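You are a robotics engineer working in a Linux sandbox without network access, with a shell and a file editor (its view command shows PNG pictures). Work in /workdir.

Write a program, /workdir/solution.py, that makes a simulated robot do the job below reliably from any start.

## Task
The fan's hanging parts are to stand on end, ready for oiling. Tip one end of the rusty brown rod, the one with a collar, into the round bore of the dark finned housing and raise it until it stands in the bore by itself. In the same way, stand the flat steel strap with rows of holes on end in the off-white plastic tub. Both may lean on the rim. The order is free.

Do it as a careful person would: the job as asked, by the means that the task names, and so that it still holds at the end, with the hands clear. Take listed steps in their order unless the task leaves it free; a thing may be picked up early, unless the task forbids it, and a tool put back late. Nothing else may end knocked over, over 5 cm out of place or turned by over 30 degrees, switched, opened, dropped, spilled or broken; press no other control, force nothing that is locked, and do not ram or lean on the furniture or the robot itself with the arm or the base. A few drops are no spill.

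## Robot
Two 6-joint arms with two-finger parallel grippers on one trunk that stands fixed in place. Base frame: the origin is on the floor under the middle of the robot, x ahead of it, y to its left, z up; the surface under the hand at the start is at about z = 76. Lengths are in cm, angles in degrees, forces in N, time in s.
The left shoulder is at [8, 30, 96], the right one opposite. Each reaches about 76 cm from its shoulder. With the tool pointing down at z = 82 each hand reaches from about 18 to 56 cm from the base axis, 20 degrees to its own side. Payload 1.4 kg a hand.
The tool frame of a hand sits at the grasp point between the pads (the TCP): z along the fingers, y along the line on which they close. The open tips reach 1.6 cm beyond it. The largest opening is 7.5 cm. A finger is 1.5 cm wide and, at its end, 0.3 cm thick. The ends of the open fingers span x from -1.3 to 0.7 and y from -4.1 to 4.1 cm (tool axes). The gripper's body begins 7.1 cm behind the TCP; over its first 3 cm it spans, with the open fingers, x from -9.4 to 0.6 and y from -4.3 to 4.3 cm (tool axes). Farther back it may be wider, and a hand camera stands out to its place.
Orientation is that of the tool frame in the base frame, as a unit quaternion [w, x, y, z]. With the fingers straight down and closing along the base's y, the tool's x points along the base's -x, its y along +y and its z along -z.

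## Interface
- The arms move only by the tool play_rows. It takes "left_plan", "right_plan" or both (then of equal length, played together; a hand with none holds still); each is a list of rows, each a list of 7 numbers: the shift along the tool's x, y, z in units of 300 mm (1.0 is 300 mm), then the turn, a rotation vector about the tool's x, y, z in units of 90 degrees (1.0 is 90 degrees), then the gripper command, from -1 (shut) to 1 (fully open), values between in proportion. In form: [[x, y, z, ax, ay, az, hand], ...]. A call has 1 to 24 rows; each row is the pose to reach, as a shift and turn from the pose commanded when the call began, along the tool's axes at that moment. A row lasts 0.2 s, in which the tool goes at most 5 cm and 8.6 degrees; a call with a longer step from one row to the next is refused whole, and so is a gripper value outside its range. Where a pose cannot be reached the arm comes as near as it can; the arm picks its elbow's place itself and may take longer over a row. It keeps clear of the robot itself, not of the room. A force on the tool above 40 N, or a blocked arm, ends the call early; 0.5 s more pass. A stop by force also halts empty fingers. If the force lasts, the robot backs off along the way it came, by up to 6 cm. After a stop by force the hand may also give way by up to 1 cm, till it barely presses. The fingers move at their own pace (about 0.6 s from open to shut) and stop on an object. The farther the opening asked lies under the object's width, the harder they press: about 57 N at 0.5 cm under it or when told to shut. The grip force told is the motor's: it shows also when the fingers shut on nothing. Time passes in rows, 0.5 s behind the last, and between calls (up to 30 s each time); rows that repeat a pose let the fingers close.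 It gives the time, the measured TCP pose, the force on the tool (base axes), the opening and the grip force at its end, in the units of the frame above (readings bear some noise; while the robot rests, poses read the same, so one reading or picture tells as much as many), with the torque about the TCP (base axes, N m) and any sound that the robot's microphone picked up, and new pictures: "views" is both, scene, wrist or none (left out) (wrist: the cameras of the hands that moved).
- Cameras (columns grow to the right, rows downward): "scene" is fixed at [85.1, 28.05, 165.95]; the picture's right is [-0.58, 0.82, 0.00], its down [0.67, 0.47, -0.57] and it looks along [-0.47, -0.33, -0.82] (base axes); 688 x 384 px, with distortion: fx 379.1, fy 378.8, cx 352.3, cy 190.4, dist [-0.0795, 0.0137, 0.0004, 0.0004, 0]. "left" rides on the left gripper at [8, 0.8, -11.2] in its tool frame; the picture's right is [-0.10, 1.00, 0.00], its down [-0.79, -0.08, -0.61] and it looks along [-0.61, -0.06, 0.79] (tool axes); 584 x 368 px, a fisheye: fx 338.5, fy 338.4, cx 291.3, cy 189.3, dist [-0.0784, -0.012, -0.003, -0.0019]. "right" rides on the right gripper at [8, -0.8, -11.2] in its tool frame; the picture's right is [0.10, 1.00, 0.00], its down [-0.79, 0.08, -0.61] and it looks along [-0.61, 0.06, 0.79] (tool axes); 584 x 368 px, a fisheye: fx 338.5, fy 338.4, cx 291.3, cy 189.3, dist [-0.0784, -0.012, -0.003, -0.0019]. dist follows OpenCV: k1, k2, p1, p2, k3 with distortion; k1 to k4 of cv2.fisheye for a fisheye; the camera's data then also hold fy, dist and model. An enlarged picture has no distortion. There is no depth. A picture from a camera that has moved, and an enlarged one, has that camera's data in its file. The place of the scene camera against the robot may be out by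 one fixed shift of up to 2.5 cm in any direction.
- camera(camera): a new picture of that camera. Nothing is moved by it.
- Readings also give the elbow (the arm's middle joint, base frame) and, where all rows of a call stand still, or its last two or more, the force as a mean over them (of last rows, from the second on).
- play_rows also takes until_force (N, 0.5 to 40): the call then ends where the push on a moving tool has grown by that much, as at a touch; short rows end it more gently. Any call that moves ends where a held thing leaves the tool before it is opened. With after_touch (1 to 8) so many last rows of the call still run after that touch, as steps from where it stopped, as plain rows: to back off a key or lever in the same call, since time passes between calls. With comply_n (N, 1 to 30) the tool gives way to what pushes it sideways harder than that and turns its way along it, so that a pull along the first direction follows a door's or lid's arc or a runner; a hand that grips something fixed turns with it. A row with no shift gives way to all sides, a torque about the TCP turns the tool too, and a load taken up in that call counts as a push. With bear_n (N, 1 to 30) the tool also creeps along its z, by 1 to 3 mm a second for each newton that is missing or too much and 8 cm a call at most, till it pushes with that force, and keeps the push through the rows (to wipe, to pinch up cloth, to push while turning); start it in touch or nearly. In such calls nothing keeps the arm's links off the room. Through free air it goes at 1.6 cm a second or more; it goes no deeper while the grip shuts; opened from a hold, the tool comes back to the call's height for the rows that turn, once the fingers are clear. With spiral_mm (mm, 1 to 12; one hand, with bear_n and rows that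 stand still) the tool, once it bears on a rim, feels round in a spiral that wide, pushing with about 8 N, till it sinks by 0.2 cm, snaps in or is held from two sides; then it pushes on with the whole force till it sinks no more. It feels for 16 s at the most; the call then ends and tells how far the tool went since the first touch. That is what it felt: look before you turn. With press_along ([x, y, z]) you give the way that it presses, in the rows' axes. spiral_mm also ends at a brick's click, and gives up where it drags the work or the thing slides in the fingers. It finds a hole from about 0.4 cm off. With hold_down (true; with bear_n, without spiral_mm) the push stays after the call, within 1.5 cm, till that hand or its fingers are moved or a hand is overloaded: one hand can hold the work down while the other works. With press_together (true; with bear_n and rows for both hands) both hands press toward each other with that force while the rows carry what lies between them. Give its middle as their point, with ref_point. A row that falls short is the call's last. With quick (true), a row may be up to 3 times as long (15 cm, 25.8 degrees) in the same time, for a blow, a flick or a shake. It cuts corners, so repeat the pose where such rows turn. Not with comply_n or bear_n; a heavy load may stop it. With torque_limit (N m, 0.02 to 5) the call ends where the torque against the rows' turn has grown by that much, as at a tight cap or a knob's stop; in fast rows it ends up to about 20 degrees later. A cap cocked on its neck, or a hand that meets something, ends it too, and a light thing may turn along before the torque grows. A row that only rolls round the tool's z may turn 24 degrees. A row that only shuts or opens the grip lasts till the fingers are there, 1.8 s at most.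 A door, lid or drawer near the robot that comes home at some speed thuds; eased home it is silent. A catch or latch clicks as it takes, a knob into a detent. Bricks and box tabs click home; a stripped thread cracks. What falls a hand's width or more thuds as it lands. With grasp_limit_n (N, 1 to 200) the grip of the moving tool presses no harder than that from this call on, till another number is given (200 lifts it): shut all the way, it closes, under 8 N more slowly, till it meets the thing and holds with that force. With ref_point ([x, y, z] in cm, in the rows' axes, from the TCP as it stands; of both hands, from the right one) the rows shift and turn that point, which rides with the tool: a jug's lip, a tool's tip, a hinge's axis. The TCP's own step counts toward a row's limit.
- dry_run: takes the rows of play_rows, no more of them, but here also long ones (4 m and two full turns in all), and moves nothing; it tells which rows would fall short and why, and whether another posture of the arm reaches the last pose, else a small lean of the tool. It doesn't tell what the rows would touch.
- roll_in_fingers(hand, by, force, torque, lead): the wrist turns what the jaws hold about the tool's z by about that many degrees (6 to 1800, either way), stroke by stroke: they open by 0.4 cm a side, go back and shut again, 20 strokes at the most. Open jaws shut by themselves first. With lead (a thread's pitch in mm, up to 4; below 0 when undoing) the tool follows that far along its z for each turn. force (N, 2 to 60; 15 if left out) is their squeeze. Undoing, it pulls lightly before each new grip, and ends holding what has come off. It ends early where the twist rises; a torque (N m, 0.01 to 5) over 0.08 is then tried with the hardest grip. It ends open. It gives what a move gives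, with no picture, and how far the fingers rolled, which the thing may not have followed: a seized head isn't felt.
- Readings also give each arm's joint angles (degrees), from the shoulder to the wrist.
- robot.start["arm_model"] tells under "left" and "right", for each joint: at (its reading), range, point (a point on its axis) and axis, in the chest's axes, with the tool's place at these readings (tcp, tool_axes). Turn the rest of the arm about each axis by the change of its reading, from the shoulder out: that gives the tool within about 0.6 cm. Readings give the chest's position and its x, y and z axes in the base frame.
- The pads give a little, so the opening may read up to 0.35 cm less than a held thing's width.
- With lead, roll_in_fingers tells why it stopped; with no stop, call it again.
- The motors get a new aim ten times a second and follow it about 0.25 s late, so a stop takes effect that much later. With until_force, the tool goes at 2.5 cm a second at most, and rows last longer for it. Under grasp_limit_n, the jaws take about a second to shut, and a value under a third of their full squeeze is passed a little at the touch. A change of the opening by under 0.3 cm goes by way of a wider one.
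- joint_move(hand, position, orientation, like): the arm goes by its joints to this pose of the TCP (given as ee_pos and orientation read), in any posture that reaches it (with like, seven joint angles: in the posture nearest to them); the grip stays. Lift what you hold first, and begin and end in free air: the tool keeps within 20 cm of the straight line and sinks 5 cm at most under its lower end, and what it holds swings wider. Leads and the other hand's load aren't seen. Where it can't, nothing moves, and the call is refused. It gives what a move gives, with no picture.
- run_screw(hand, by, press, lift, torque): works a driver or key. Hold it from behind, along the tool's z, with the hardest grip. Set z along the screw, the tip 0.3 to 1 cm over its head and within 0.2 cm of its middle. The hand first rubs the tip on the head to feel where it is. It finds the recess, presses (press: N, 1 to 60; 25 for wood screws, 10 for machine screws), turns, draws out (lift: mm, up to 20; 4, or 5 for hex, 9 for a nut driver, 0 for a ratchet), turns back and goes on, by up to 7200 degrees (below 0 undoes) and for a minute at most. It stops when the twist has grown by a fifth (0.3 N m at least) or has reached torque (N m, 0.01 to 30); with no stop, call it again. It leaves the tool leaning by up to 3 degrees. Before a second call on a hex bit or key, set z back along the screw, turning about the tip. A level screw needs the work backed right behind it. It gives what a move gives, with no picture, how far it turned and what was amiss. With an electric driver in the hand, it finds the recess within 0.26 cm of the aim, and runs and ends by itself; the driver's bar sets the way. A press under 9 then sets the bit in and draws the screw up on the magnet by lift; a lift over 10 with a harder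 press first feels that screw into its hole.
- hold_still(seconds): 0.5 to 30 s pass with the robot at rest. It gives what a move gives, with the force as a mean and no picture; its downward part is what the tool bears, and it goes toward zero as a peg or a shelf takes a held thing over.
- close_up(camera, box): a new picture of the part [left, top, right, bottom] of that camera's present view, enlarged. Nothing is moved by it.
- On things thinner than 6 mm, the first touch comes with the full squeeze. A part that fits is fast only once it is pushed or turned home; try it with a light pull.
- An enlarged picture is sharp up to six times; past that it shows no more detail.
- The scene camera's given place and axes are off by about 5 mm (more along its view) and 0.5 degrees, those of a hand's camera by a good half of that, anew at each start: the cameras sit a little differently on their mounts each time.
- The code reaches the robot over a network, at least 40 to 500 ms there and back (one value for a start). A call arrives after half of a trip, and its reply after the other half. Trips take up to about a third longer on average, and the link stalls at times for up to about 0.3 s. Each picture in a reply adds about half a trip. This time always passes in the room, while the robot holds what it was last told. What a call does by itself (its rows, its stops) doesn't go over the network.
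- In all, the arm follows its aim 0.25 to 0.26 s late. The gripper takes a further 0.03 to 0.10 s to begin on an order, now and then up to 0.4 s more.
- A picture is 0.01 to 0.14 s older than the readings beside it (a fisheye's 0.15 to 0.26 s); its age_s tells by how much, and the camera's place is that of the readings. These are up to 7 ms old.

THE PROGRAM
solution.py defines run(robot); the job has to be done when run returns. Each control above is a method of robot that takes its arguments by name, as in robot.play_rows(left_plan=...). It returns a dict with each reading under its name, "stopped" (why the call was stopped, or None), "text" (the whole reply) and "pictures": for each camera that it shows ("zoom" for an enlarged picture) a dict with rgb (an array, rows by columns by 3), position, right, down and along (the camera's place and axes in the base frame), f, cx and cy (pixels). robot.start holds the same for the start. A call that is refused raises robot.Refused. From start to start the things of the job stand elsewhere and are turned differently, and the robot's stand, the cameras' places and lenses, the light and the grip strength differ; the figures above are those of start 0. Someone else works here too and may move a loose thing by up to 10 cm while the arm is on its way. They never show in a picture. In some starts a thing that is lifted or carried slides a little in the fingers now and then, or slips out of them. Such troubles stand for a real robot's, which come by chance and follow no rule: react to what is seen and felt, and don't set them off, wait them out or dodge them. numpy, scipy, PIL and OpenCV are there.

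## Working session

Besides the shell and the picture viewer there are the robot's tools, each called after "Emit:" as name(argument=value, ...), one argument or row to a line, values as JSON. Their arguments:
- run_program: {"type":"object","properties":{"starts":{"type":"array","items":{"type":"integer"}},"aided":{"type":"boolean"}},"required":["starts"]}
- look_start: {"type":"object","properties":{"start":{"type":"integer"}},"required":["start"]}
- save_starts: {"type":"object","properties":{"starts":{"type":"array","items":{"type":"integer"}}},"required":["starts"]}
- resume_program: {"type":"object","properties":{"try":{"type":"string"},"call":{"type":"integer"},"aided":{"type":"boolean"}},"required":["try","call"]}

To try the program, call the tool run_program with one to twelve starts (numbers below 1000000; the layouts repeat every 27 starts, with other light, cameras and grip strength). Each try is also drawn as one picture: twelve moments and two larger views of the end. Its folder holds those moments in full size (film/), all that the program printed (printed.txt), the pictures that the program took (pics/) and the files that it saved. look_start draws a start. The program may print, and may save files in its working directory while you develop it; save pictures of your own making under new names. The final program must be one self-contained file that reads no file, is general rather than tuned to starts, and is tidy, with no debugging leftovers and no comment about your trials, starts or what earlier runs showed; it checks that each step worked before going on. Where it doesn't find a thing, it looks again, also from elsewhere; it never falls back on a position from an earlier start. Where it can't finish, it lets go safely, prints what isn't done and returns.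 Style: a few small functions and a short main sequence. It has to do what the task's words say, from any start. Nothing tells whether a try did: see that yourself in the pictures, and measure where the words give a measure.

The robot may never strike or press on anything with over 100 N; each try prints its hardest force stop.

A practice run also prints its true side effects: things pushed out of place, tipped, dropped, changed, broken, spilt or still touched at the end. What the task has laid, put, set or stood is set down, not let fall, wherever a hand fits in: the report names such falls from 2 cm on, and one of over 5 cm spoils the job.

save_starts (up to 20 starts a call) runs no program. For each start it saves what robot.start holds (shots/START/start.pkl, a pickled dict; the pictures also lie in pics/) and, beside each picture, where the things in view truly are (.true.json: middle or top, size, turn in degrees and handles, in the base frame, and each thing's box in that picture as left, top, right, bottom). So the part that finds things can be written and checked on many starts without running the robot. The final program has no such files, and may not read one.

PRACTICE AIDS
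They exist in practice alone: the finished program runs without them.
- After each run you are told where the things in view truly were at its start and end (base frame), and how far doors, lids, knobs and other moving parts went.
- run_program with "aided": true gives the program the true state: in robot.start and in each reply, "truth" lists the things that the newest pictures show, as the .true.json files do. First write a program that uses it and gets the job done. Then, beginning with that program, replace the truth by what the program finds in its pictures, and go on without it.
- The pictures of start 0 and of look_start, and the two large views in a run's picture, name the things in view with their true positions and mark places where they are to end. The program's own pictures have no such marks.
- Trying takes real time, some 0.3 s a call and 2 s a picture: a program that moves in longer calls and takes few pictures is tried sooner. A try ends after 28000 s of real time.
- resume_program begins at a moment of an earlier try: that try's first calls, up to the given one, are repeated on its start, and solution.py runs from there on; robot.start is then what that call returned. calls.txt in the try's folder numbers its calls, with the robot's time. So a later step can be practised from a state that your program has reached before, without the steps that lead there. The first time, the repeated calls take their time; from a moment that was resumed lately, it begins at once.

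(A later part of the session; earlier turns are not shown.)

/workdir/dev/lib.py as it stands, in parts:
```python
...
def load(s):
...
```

View /workdir/pics/m6.png

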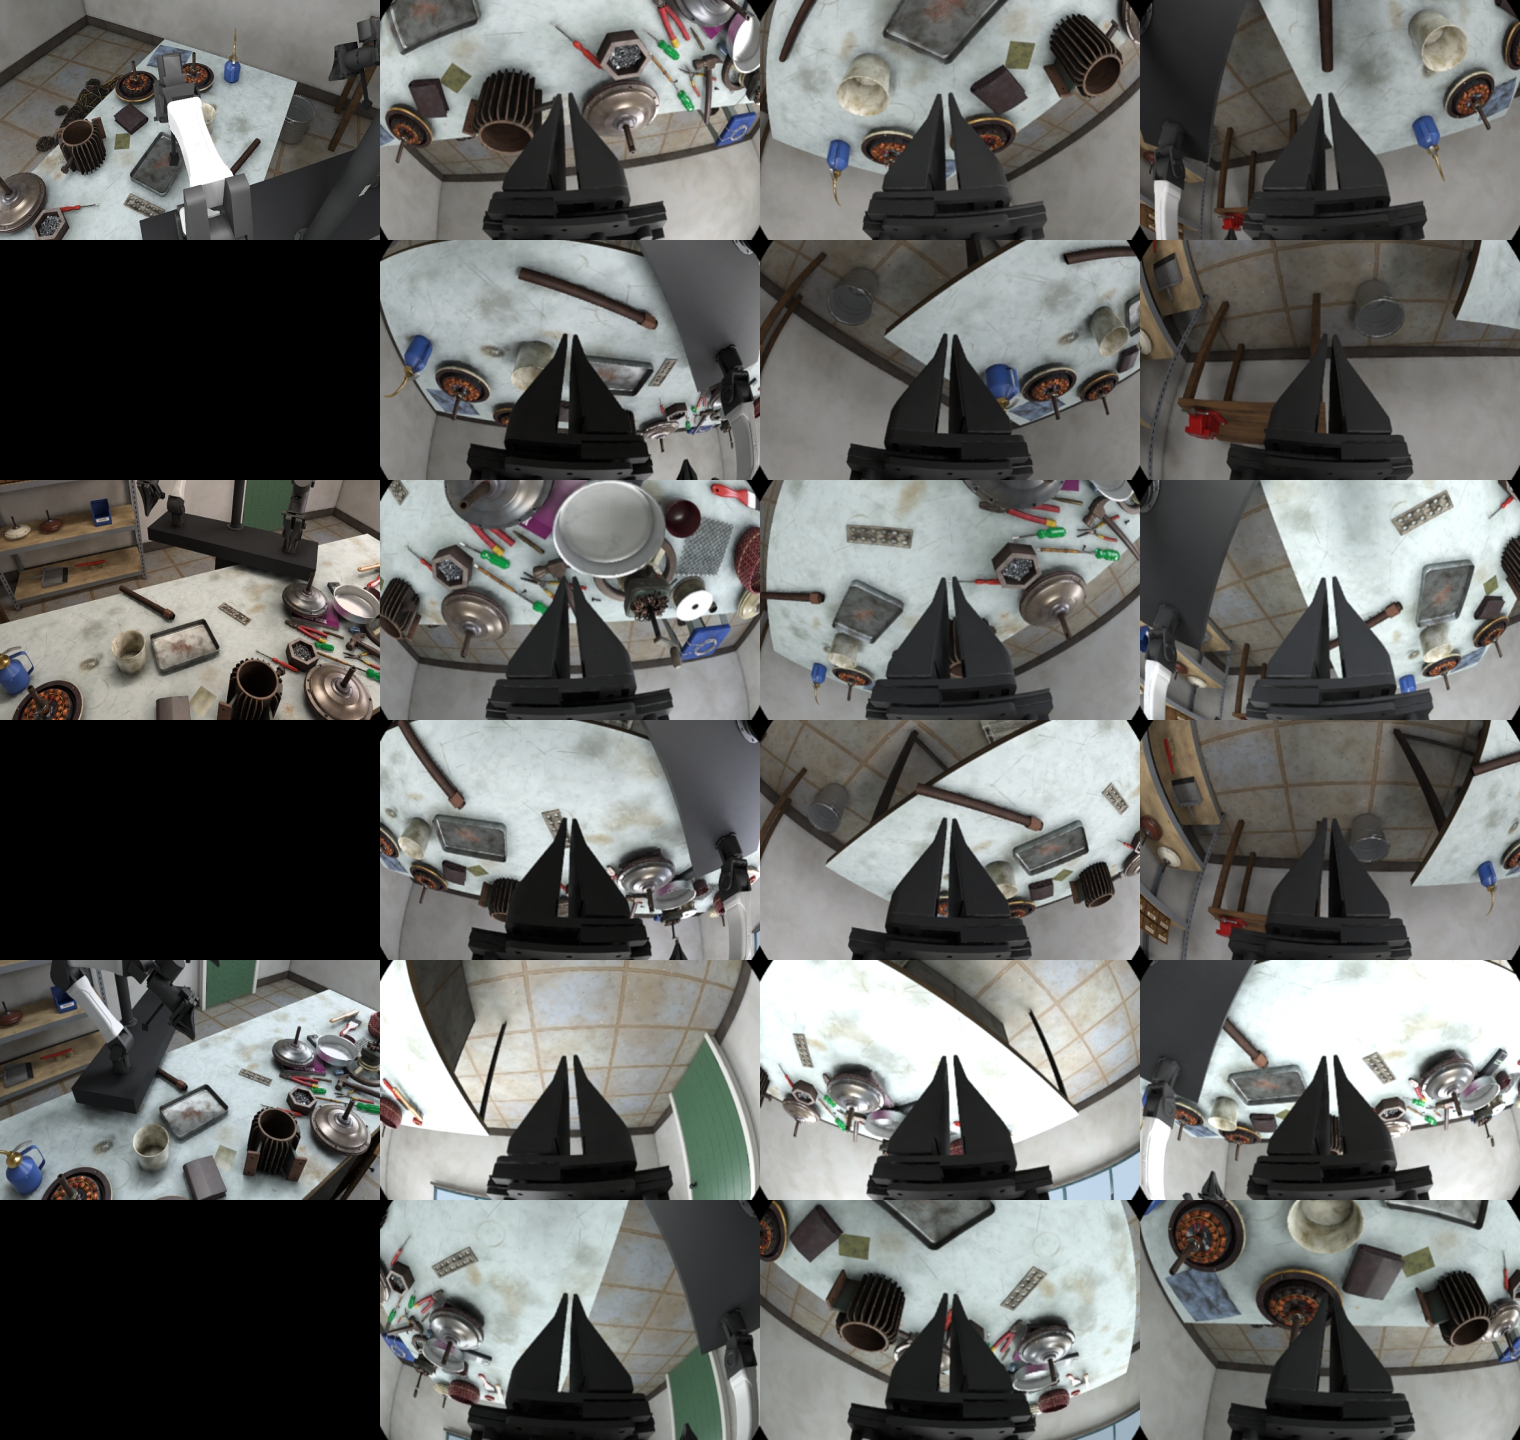

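```bash
cd /workdir; ls; ls dev; cat dev/kin.py
```

```text
dev
mk.py
pics
runs
shots
solution.py
start0
tab.py
__pycache__
err0.pkl
err17.pkl
err25.pkl
exp.py
kin.py
lib.py
m1.py
m2.py
m3.py
m4.py
m5.py
m6.py
t1.py
import numpy as np
from scipy.spatial.transform import Rotation as Rot
SIDE={'left':1,'right':-1}
UPPER,FORE,LINK,KINK=26.4,25.2,7.4,13.77
WRIST=np.array([-4.37,0,-16.64])
DOWN=np.diag([-1.,1,-1])
LOW=np.array([-140,-88,13.8,-88,-88,-118.]);HIGH=np.array([140,118,175,88,88,118.])
def rot(axis,deg):
    a=np.radians(np.asarray(deg,float));c,s=np.cos(a),np.sin(a)
    i,j,k=[(0,1,2),(1,2,0),(2,0,1)]['xyz'.index(axis)]
    R=np.zeros(a.shape+(3,3));R[...,i,i]=1;R[...,j,j]=c;R[...,k,k]=c;R[...,j,k]=-s;R[...,k,j]=s
    return R
def base(hand): return np.array([6.,30.*SIDE[hand],96.])
def fk(hand,q,links=False):
    q=np.asarray(q,float);Y=rot('z',q[...,0])
    def along(a): return (Y@rot('y',a))[...,2]
    sh=base(hand)+2*Y[...,0];el=sh+UPPER*along(q[...,1]);p5=el+FORE*along(q[...,1]+q[...,2]-KINK)
    pitch=q[...,1]+q[...,2]+q[...,3];w=p5+LINK*along(pitch)
    R=Y@rot('y',pitch-180)@rot('x',q[...,4])@rot('z',q[...,5])@DOWN
    p=w-R@WRIST
    return (p,R,sh,el,p5,w) if links else (p,R)
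def ik(hand,p,R):
    w=p+R@WRIST-base(hand);yaw=np.degrees(np.arctan2(w[...,1],w[...,0]))
    M=rot('z',-yaw)@R@DOWN
    side=np.degrees(np.arcsin(np.clip(-M[...,1,2],-1,1)))
    pitch=(np.degrees(np.arctan2(M[...,0,2],M[...,2,2]))+200)%360-20
    roll=np.degrees(np.arctan2(M[...,1,0],M[...,1,1]))
    r=np.hypot(w[...,0],w[...,1])-2-LINK*np.sin(np.radians(pitch));h=w[...,2]-LINK*np.cos(np.radians(pitch))
    d=np.hypot(r,h);c=(d*d-UPPER**2-FORE**2)/(2*UPPER*FORE)
    bend=np.arccos(np.clip(c,-1,1))
    sh=np.degrees(np.arctan2(r,h)-np.arctan2(FORE*np.sin(bend),UPPER+FORE*np.cos(bend)))
    el=np.degrees(bend)+KINK
    q=np.stack([yaw,sh,el,pitch-sh-el,side,roll],-1)
    return q,UPPER+FORE-d
def margin(q): return np.minimum(q-LOW,HIGH-q).min(-1)
def read_q(hand,r):
    j=r[hand+'_joint angles'];s=SIDE[hand]
    return np.array([-s*j[0],j[1],j[3],j[4],s*(j[5]-90),s*j[6]])
def read_pose(hand,r):
    return np.array(r[hand+'_ee_pos'],float),Rot.from_quat(r[hand+'_orientation'],scalar_first=True).as_matrix()
def turn(Ra,Rb): return Rot.from_matrix(Ra.T@Rb).as_rotvec(degrees=True)
class Arm:
    def __init__(s,robot,hand):
        s.robot,s.hand=robot,hand;s.r=robot.start;s.p,s.R=read_pose(hand,s.r);s.grip=1.
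    def pose(s): return read_pose(s.hand,s.r)
    def q(s): return read_q(s.hand,s.r)
    def width(s): return s.r[s.hand+'_gripper_width']
    def play(s,poses,**kw):
        for i in range(0,len(poses),24):
            part=poses[i:i+24]
            rows=[[*map(float,s.R.T@(p-s.p)/30),*map(float,turn(s.R,R)/90),float(s.grip)] for p,R in part]
            k=dict(kw)
            if i+24<len(poses): k.pop('views',None)
            s.r=s.robot.play_rows(**{s.hand+'_plan':rows},**k)
            if s.r['stopped']:
                s.p,s.R=s.pose();return s.r['stopped']
            s.p,s.R=part[-1]
    def line(s,p,R=None,step=3.,ang=6.,hold=0,**kw):
        R=s.R if R is None else R;p=np.asarray(p,float);v=turn(s.R,R)
        n=max(1,int(np.ceil(max(np.linalg.norm(p-s.p)/step,np.linalg.norm(v)/ang))))
        poses=[(s.p+(p-s.p)*t,s.R@Rot.from_rotvec(v*t,degrees=True).as_matrix()) for t in np.arange(1,n+1)/n]
        return s.play(poses+poses[-1:]*hold,**kw)
    def joints(s,q1,step=3.5,ang=7.,**kw):
        q0=ik(s.hand,s.p,s.R)[0];n=1
        while True:
            P,Rs=fk(s.hand,q0+(q1-q0)*np.linspace(0,1,n+1)[:,None])
            if max(np.linalg.norm(P[i+1]-P[i])/step for i in range(n))<1 and max(np.linalg.norm(turn(Rs[i],Rs[i+1]))/ang for i in range(n))<1: break
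            n+=1
        return s.play(list(zip(P[1:],Rs[1:])),**kw)
    def goto(s,p,R,**kw):
        q,spare=ik(s.hand,np.asarray(p,float),R)
        assert spare>0 and margin(q)>0,(q,spare)
        return s.joints(q,**kw)
    def set_grip(s,w,n=4,**kw):
        s.grip=2*w/7.5-1
        return s.play([(s.p,s.R)]*n,**kw)
    def report(s,tag=''):
        p,R=s.pose()
        print(tag,f"t={s.r['t']} cmd",s.p.round(2),'err',(p-s.p).round(2),'rot',(s.R@turn(s.R,R)).round(1),'q',s.q().round(0),'F',s.r[s.hand+'_contact_force'],'M',s.r[s.hand+'_moment'],'w',s.width(),s.r[s.hand+'_grasp_force'],s.r['stopped'] or '')
def tool(yaw=0,pitch=0,side=0,roll=0):
    """pitch>0 tilts fingers outward"""
    return rot('z',yaw)@rot('y',-pitch)@rot('x',side)@rot('z',roll)@DOWN
```

```bash
cd /workdir; cat dev/lib.py; cat dev/exp.py; cat solution.py; cat dev/m4.py; cat mk.py
```

```text
import numpy as np, cv2, pickle, json
from scipy.spatial.transform import Rotation as Rot
def load(s):
    d=pickle.load(open(f'/workdir/shots/{s}/start.pkl','rb'))
    T={}
    for c in ['scene','left','right']:
        for t in json.load(open(f'/workdir/shots/{s}/pics/000_{c}.true.json'))['things']: T.setdefault(t['name'],t)
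    if 'bore of the finned housing' not in T:
        for s2 in range(s%27,200,27):
            try:
                for c in ['scene','left','right']:
                    for t in json.load(open(f'/workdir/shots/{s2}/pics/000_{c}.true.json'))['things']:
                        if t['name'].startswith('bore'): T.setdefault(t['name'],t)
            except FileNotFoundError: pass
    return d,T
def loadpic(path):
    p=json.load(open(path+'.json'))
    p={k:(np.array(v) if isinstance(v,list) else v) for k,v in p.items()}
    p['rgb']=cv2.imread(path+'.png')[:,:,::-1].copy()
    return p
def axes(p): return np.array([p['right'],p['down'],p['along']],float)
def project(p,X):
    c=(np.asarray(X,float)-p['position'])@axes(p).T
    z=np.maximum(c[...,2],1e-3)
    x,y=c[...,0]/z,c[...,1]/z
    m=p.get('model')
    if m=='fisheye':
        r=np.hypot(c[...,0],c[...,1])+1e-9;th=np.arctan2(r,c[...,2]);k=p['dist'];t2=th*th
        s=th*(1+t2*(k[0]+t2*(k[1]+t2*(k[2]+t2*k[3]))))/r
        x,y=c[...,0]*s,c[...,1]*s
    elif m=='radial':
        k=p['dist'];r2=x*x+y*y;s=1+r2*(k[0]+r2*(k[1]+r2*k[4]))
        x,y=x*s+2*k[2]*x*y+k[3]*(r2+2*x*x),y*s+k[2]*(r2+2*y*y)+2*k[3]*x*y
    return np.stack([p['f']*x+p['cx'],p.get('fy',p['f'])*y+p['cy']],-1)
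def rays(p,uv):
    uv=np.asarray(uv,float).reshape(-1,1,2)
    K=np.array([[p['f'],0,p['cx']],[0,p.get('fy',p['f']),p['cy']],[0,0,1]])
    m=p.get('model')
    if m=='fisheye': n=cv2.fisheye.undistortPoints(uv,K,np.array(p['dist'],float))
    else: n=cv2.undistortPoints(uv,K,np.array(p['dist'],float) if m else None)
    n=n.reshape(-1,2);d=np.c_[n,np.ones(len(n))]@axes(p)
    return d/np.linalg.norm(d,axis=1,keepdims=True)
def onplane(p,uv,z):
    d=rays(p,uv);return p['position']+d*((z-p['position'][2])/d[:,2])[:,None]
def ortho(p,z,x0,x1,y0,y1,res):
    X,Y=np.meshgrid(x0+res*np.arange(round((x1-x0)/res)),y0+res*np.arange(round((y1-y0)/res)))
    uv=project(p,np.stack([X,Y,np.full_like(X,z)],-1)).astype(np.float32)
    return cv2.remap(p['rgb'],uv[...,0],uv[...,1],cv2.INTER_LINEAR)
def save(name,img): cv2.imwrite('/workdir/pics/'+name,img[:,:,::-1] if img.ndim==3 else img)
from kin import *
from lib import project
np.set_printoptions(suppress=True,linewidth=200,precision=2)
def truth(r,key):
    for t in r.get('truth',[]):
        if key in t['name']: return t
def show(a,key,tag=''):
    t=truth(a.r,key);p,R=a.pose()
    if t: print('     ',tag,key,t['centre'],'yaw',t['yaw'],'tilt',t['tilt'],t['foot_top_z'],'in tool',R.T@(np.array(t['centre'])-p))
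    else: print('     ',tag,'no truth')
def grasp_R(d,alpha):
    R=np.array([d,np.cross([0,0,-1],d),[0,0,-1.]]).T
    return R@rot('y',alpha)
def settle(a,p,n=2):
    for i in range(n):
        e=np.asarray(p)-a.pose()[0]
        if np.linalg.norm(e)<.15: break
        a.line(a.p+e,hold=1)
def zoom(robot,c,half=40):
    u,v=project(robot.start['pictures']['scene'],np.array(c,float));b=[int(u-half*1.8),int(v-half),int(u+half*1.8),int(v+half)]
    return robot.close_up(camera='scene',box=[max(0,b[0]),max(0,b[1]),min(688,b[2]),min(384,b[3])])
import sys,pickle,re; sys.path.insert(0,'/workdir/dev')
from exp import *
def both(robot,A,Q,grip,**kw):
    q0={h:ik(h,a.p,a.R)[0] for h,a in A.items()};n=int(max(np.abs(Q[h]-q0[h]).max() for h in A)/4)+2
    paths={h:list(zip(*fk(h,q0[h]+(Q[h]-q0[h])*np.minimum(1,np.arange(1,n+3)/n)[:,None]))) for h in A}
    for i in range(0,n+2,24):
        plan={h+'_plan':[[*map(float,a.R.T@(p-a.p)/30),*map(float,turn(a.R,R)/90),grip] for p,R in paths[h][i:i+24]] for h,a in A.items()}
        r=robot.play_rows(**plan,**(kw if i+24>=n+2 else {}))
        for h,a in A.items(): a.p,a.R=paths[h][i:i+24][-1];a.r=r
    return r
def run(robot):
    A={h:Arm(robot,h) for h in SIDE};D={'tiles':[],'views':[],'start':robot.start}
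    for h,a in A.items(): a.line(a.p+[0,0,9])
    q=ik('left',np.array([36,30,104.]),tool(0,15))[0]
    for yaw in [50,0,-50]:
        D['views'].append(both(robot,A,{h:q+[yaw,0,0,0,0,0] for h in A},-.9,views='wrist'))
    D['scene']=both(robot,A,{h:np.array([0,-35,130,35,0,0.]) for h in A},-.9,views='scene')
    for i in range(3):
        for j in range(3):
            r=robot.close_up(camera='scene',box=[i*224,j*125,i*224+240,j*125+134]);D['tiles'].append(r['pictures']['zoom'])
    pickle.dump(D,open('data.pkl','wb'))
from lib import *;from kin import *
import sys,time
from scipy.optimize import least_squares
np.set_printoptions(suppress=True,linewidth=200,precision=1)
RES=.12;X0,X1,Y0,Y1=10,100,-65,65
def flat(p):
    X,Y=np.meshgrid(np.arange(X0,X1,RES),np.arange(Y0,Y1,RES));P=np.stack([X,Y,0*X+76],-1)
    uv=project(p,P).astype(np.float32);h,w=p['rgb'].shape[:2]
    ok=(uv[...,0]>2)&(uv[...,0]<w-3)&(uv[...,1]>2)&(uv[...,1]<h-3)&((P-p['position'])@p['along']>0.55*np.linalg.norm(P-p['position'],axis=-1))
    return cv2.remap(p['rgb'],uv[...,0],uv[...,1],cv2.INTER_LINEAR),ok
def enh(o,ok):
    g=np.log(o.astype(np.float32).mean(2)+20);m=(ok&(o.mean(2)>.55*np.percentile(o.mean(2)[ok],80))).astype(np.float32)
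    m=cv2.erode(m,np.ones((5,5)))
    b=lambda s:cv2.GaussianBlur(g*m,(0,0),s)/(cv2.GaussianBlur(m,(0,0),s)+1e-4)
    return np.clip(128+(b(1.2)-b(10))*m*1500,0,255).astype(np.uint8),m.astype(np.uint8)
sift=cv2.SIFT_create(6000,contrastThreshold=.015)
def moved(p,x,c):
    R=Rot.from_rotvec(x[:3],degrees=True).as_matrix();q=dict(p)
    q['position']=c+R@(p['position']-c)+x[3:]
    for k in('right','down','along'):q[k]=R@p[k]
    return q
for s in [0,25,17]:
    D=pickle.load(open(f'../runs/005_start{s}/data.pkl','rb'))
    M=None
    for t in D['tiles']:
        o,ok=flat(t)
        if M is None: M,OK=o*0,ok&False
        M[ok]=o[ok];OK|=ok
    E,m=enh(M,OK);k0,d0=sift.detectAndCompute(E,m);P0=np.array([k.pt for k in k0])*RES+[X0,Y0]
    obs=[]
    for n,(h,r,c) in enumerate(D['views']):
        p=c['pictures'][h];o,ok=flat(p);e,m=enh(o,ok);k1,d1=sift.detectAndCompute(e,m)
        if s==25 and n==3: save('m4.png',cv2.resize(np.hstack([E,e]),None,fx=.8,fy=.8,interpolation=cv2.INTER_AREA))
        P1=np.array([k.pt for k in k1])*RES+[X0,Y0]
        near=(np.linalg.norm(P1[:,None]-P0[None],axis=2)<7).astype(np.uint8)
        ms=[a[0] for a in cv2.BFMatcher().knnMatch(d1,d0,2,mask=near) if len(a)==2 and a[0].distance<.8*a[1].distance]
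        a=P1[[x.queryIdx for x in ms]];b=P0[[x.trainIdx for x in ms]]
        if len(a)<10: print(n,'few');continue
        H,inl=cv2.findHomography(a,b,cv2.RANSAC,.3);inl=inl.ravel()>0
        uv=project(p,np.c_[a[inl],np.full(inl.sum(),76)]);obs.append((h,r,p,uv,b[inl]))
    sc=D['tiles'][0];sc=dict(sc)
    def res(x):
        s2=moved(sc,x[:6],sc['position']);R=Rot.from_rotvec(x[:3],degrees=True).as_matrix();out=[x[:3]/.3,x[3:6]/1.5]
        for i,(h,r,p,uv,b) in enumerate(obs):
            d=(np.c_[b,np.full(len(b),76)]-sc['position'])@R.T;W=s2['position']+d*((76-s2['position'][2])/d[:,2])[:,None]
            y=x[6+6*i:12+6*i];out+=[(project(moved(p,y,read_pose(h,r)[0]),W)-uv).ravel()/.7,y[3:]/.8,y[:3]/5]
        return np.concatenate(out)
    f=least_squares(res,np.zeros(6+6*len(obs)),loss='soft_l1',max_nfev=15);x=f.x
    print('start',s,'scene',x[:6].round(2),'rms',np.sqrt(np.mean(f.fun**2)))
    rows=[]
    for i,(h,r,p,uv,b) in enumerate(obs):
        y=x[6+6*i:12+6*i];q=read_q(h,r);P,R=read_pose(h,r)
        q2,_=ik(h,P+y[3:],Rot.from_rotvec(y[:3],degrees=True).as_matrix()@R);q1,_=ik(h,P,R)
        if i%2==0: print(h[0],len(b),'q',q.round(0),'rot(tool)',R.T@y[:3],'pos(tool)',R.T@y[3:],'dq',q2-q1)
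        rows.append((h,q,P,R,y,len(b)))
    pickle.dump(rows,open(f'err{s}.pkl','wb'))
import sys
from PIL import Image
def sheet(files,out,cols=2,scale=1):
    ims=[Image.open(f).convert('RGB') for f in files]
    ims=[i.resize((int(i.width*scale),int(i.height*scale)),Image.LANCZOS) for i in ims]
    w=max(i.width for i in ims);h=max(i.height for i in ims)
    rows=(len(ims)+cols-1)//cols
    S=Image.new('RGB',(w*cols,h*rows))
    for k,i in enumerate(ims): S.paste(i,((k%cols)*w,(k//cols)*h))
    S.save(out)
if __name__=='__main__':
    sheet(sys.argv[4:],sys.argv[1],int(sys.argv[2]),float(sys.argv[3]))
```

View /workdir/start0/pics/000_scene.png

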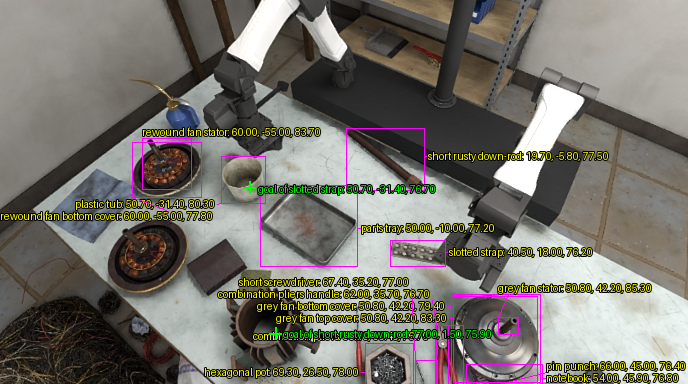

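```bash
cd /workdir; cat > dev/tab2.py <<'E'
import sys; sys.path.insert(0,'/workdir/dev')
from lib import *
for s in range(27):
    d,T=load(s)
    def g(k):
        for n,t in T.items():
            if k in n: return t
    r,st,tb,h=g('down-rod'),g('strap'),g('tub'),g('bore')
    f=lambda t:'(%5.1f,%5.1f)'%tuple(t['centre'][:2]) if t else '(  ?  ,  ?  )'
    print(f"{s:2d} rod {f(r)} yaw {r['yaw'] if r else 0:6.1f} | strap {f(st)} ax {(st['yaw']+90) if st else 0:6.1f} | tub {f(tb)} | bore {f(h)} | cam {np.round(d['pictures']['scene']['position'])}")
E
python3 dev/tab2.py; cat shots/0/pics/000_scene.true.json | head -c 2500
```

```text
{"time_s": 0.0, "things": [{"name": "short rusty down-rod", "centre": [19.7, -5.8, 77.5], "size": [30.4, 2.9, 3.4], "yaw": -103.0, "tilt": 1, "foot_top_z": [75.5, 79.5], "box": [346, 128, 424, 190]}, {"name": "bore of the finned housing", "top": [77.0, 1.5, 75.9], "size": [6.8, 6.8], "yaw": 90.0}, {"name": "slotted strap", "centre": [40.5, 18.0, 76.2], "size": [4.4, 14.0, 0.4], "yaw": 23.0, "tilt": 0, "foot_top_z": [76.0, 76.4], "box": [390, 240, 445, 266]}, {"name": "plastic tub", "centre": [50.7, -31.4, 80.3], "size": [10.8, 10.5, 8.7], "yaw": -108.0, "tilt": 0, "foot_top_z": [76.0, 84.7], "box": [221, 156, 265, 203]}, {"name": "grey fan top cover", "centre": [50.8, 42.2, 83.3], "size": [18.0, 18.0, 4.3], "yaw": 130.0, "tilt": 0, "foot_top_z": [81.2, 85.5], "box": [453, 294, 540, 382]}, {"name": "grey fan stator", "centre": [50.8, 42.2, 85.3], "size": [12.4, 12.4, 14.5], "yaw": 130.0, "tilt": 0, "foot_top_z": [78.1, 92.6], "box": [498, 317, 518, 334]}, {"name": "grey fan bottom cover", "centre": [50.8, 42.2, 79.4], "size": [18.4, 18.4, 3.6], "yaw": 130.0, "tilt": 0, "foot_top_z": [77.6, 81.2], "box": [451, 296, 537, 384]}, {"name": "notebook",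 "centre": [54.0, 45.9, 76.8], "size": [18.5, 14.0, 1.6], "yaw": 50.0, "tilt": 0, "foot_top_z": [76.0, 77.6], "box": [466, 364, 542, 399]}, {"name": "combination pliers", "centre": [60.1, 36.4, 76.7], "size": [16.0, 3.6, 1.7], "yaw": -144.0, "tilt": 0, "foot_top_z": [75.9, 77.5], "box": [435, 325, 463, 400]}, {"name": "parts tray", "centre": [50.0, -10.0, 77.2], "size": [22.0, 15.0, 2.5], "yaw": 90.0, "tilt": 0, "foot_top_z": [76.0, 78.5], "box": [260, 185, 357, 266]}, {"name": "combination pliers handle", "centre": [62.0, 35.7, 76.7], "moves": "turns", "axis": [0.0, 0.0, -1.0], "pivot": [57.4, 33.6, 76.6], "now": 0.0, "shut_open": [0.0, 32.0], "box": [436, 325, 448, 400]}, {"name": "hexagonal pot", "centre": [69.3, 26.5, 78.0], "size": [10.8, 9.4, 4.0], "yaw": 96.0, "tilt": 0, "foot_top_z": [76.0, 80.0], "box": [365, 343, 413, 400]}, {"name": "short screwdriver", "centre": [67.4, 35.2, 77.0], "size": [12.3, 2.0, 2.0], "yaw": -128.0, "tilt": 0, "foot_top_z": [76.0, 78.0], "box": [415, 360, 437, 400]}, {"name": "pin punch", "centre": [66.0, 45.0, 76.4], "size": [7.8, 1.0, 1.0], "yaw": -137.0, "tilt": 22, "foot_top_z": [75.8, 77.1], "box": [465, 391, 470, 400]}, {"name": "rewound fan stator", "centre": [60.0, -55.0, 83.7], "size": [13.5, 13.5, 14.5], "yaw": 160.0, "tilt": 0, "foot_top_z": [76.5, 91.0], "box": [142, 13Traceback (most recent call last):
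  File "/workdir/dev/tab2.py", line 10, in <module>
    print(f"{s:2d} rod {f(r)} yaw {r['yaw'] if r else 0:6.1f} | strap {f(st)} ax {(st['yaw']+90) if st else 0:6.1f} | tub {f(tb)} | bore {f(h)} | cam {np.round(d['pictures']['scene']['position'])}")
                                                                                                                                          ~^^^
  File "/workdir/dev/tab2.py", line 9, in <lambda>
    f=lambda t:'(%5.1f,%5.1f)'%tuple(t['centre'][:2]) if t else '(  ?  ,  ?  )'
                                     ~^^^^^^^^^^
KeyError: 'centre'
```

```bash
cd /workdir; sed -i "s/tuple(t\['centre'\]\[:2\])/tuple(t.get('centre',t.get('top'))[:2])/" dev/tab2.py; python3 dev/tab2.py; ls runs; ls runs/009_start1
```

```text
 0 rod ( 19.7, -5.8) yaw -103.0 | strap ( 40.5, 18.0) ax  113.0 | tub ( 50.7,-31.4) | bore ( 77.0,  1.5) | cam [ 85.  28. 166.]
 1 rod ( 20.3,-13.1) yaw -167.0 | strap ( 45.8,-16.7) ax  218.0 | tub ( 18.0,-56.6) | bore ( 59.0,-49.9) | cam [ 80. -84. 154.]
 2 rod ( 22.9, -7.8) yaw -129.0 | strap ( 52.0, 17.7) ax   48.0 | tub ( 52.6,-31.5) | bore ( 77.0,  1.5) | cam [ 94.  13. 164.]
 3 rod ( 35.2, 11.1) yaw  -36.0 | strap ( 15.1, 49.1) ax  207.0 | tub ( 51.6, 18.1) | bore ( 49.9, 59.0) | cam [-31.  29. 164.]
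 4 rod ( 32.8,-25.1) yaw  -69.0 | strap ( 51.4, 21.4) ax  -88.0 | tub ( 49.8,-32.2) | bore ( 77.0,  1.5) | cam [123.  12. 185.]
 5 rod ( 24.2,  8.7) yaw  142.0 | strap ( 43.4, 28.8) ax  114.0 | tub ( 43.3,-23.3) | bore ( 77.0, 11.5) | cam [116.  -6. 193.]
 6 rod ( 28.8, 35.7) yaw  104.0 | strap ( 40.8, 21.6) ax  256.0 | tub ( 44.0,-23.8) | bore ( 77.0, 11.5) | cam [ 90. -29. 164.]
 7 rod ( 32.3, -9.7) yaw   85.0 | strap ( 41.0,-45.5) ax  -26.0 | tub (  6.0,-62.7) | bore ( 52.0,-64.0) | cam [  66. -124.  195.]
 8 rod ( 55.2,-20.5) yaw -101.0 | strap ( 44.8, 15.5) ax  252.0 | tub ( 80.3,-10.0) | bore ( 78.1, 30.8) | cam [120.  30. 146.]
 9 rod ( 25.3, -7.1) yaw   88.0 | strap ( 50.8,-14.8) ax  -14.0 | tub ( 24.1,-55.6) | bore ( 62.6,-46.3) | cam [100. -66. 199.]
10 rod ( 31.0, -8.5) yaw   23.0 | strap ( 40.8,-28.2) ax  -18.0 | tub ( 12.2,-58.3) | bore ( 55.5,-53.4) | cam [ 96. -49. 169.]
11 rod ( 20.2, 15.6) yaw -132.0 | strap ( 20.0, 49.9) ax  141.0 | tub ( 50.9, 12.4) | bore ( 49.9, 59.0) | cam [ 71.  99. 195.]
12 rod ( 21.9, -1.7) yaw  -90.0 | strap ( 50.8, 27.2) ax  -79.0 | tub ( 48.0,-21.4) | bore ( 77.0, 11.5) | cam [ 88.  32. 165.]
13 rod ( 30.0,-11.8) yaw   49.0 | strap ( 45.4,-16.4) ax  158.0 | tub ( 14.1,-50.9) | bore ( 59.0,-49.9) | cam [ 92. -18. 176.]
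14 rod ( 23.9,  8.4) yaw  -64.0 | strap ( 28.6, 44.1) ax   21.0 | tub ( 62.3, 20.2) | bore ( 53.4, 55.5) | cam [ 92.  37. 168.]
15 rod ( 40.9,  7.6) yaw  -50.0 | strap ( 19.9, 41.6) ax  178.0 | tub ( 57.5, 12.0) | bore ( 53.4, 55.5) | cam [100.  56. 160.]
16 rod ( 28.0, 16.2) yaw  -82.0 | strap ( 25.9, 51.1) ax  195.0 | tub ( 69.1, 21.3) | bore ( 64.0, 59.0) | cam [127.  41. 147.]
17 rod ( 25.3, -3.9) yaw -125.0 | strap ( 44.1, 20.5) ax   11.0 | tub ( 52.1,-21.5) | bore ( 77.0, 11.5) | cam [146. -15. 158.]
18 rod ( 17.4, 14.3) yaw  -90.0 | strap ( 17.9, 49.0) ax  -31.0 | tub ( 52.7,  6.0) | bore ( 53.4, 55.5) | cam [123.  41. 189.]
19 rod ( 36.0,  6.1) yaw  149.0 | strap ( 62.2, 31.9) ax  222.0 | tub ( 77.5, -8.9) | bore ( 78.1, 37.8) | cam [112.  49. 154.]
20 rod ( 16.7,-18.8) yaw  152.0 | strap ( 57.1,-11.9) ax  -18.0 | tub ( 26.6,-55.4) | bore ( 62.6,-46.3) | cam [ 49. -99. 147.]
21 rod ( 21.5, 41.2) yaw   97.0 | strap ( 44.6, 22.4) ax  172.0 | tub ( 47.3,-14.5) | bore ( 77.0, 16.5) | cam [104.  17. 164.]
22 rod ( 28.7,  6.2) yaw  -59.0 | strap ( 25.2, 41.4) ax  229.0 | tub ( 49.6, 12.7) | bore ( 49.9, 59.0) | cam [-22.  40. 159.]
23 rod ( 22.0, 11.8) yaw  -92.0 | strap ( 16.8, 50.9) ax  243.0 | tub ( 55.6,  8.6) | bore (  ?  ,  ?  ) | cam [127.  16. 189.]
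24 rod ( 45.1, -6.9) yaw -101.0 | strap ( 55.4, 12.7) ax  226.0 | tub ( 80.5,-14.1) | bore ( 78.1, 30.8) | cam [102.  36. 162.]
25 rod ( 31.4, -9.6) yaw  -83.0 | strap ( 49.4, 27.8) ax  126.0 | tub ( 44.8,-22.4) | bore ( 77.0, 11.5) | cam [108.  -3. 152.]
26 rod ( 25.4,-13.3) yaw   53.0 | strap ( 41.6,-16.3) ax  221.0 | tub ( 15.3,-62.4) | bore (  ?  ,  ?  ) | cam [-61. -45. 191.]
003_start0
004_start2
005_start0
005_start17
005_start25
006_start0
007_start25
008_start25
009_start1
009_start16
009_start18
009_start20
009_start22
009_start24
009_start26
009_start3
009_start7
009_start8
calls.txt
data.pkl
film
film.png
pics
printed.txt
solution.py
```

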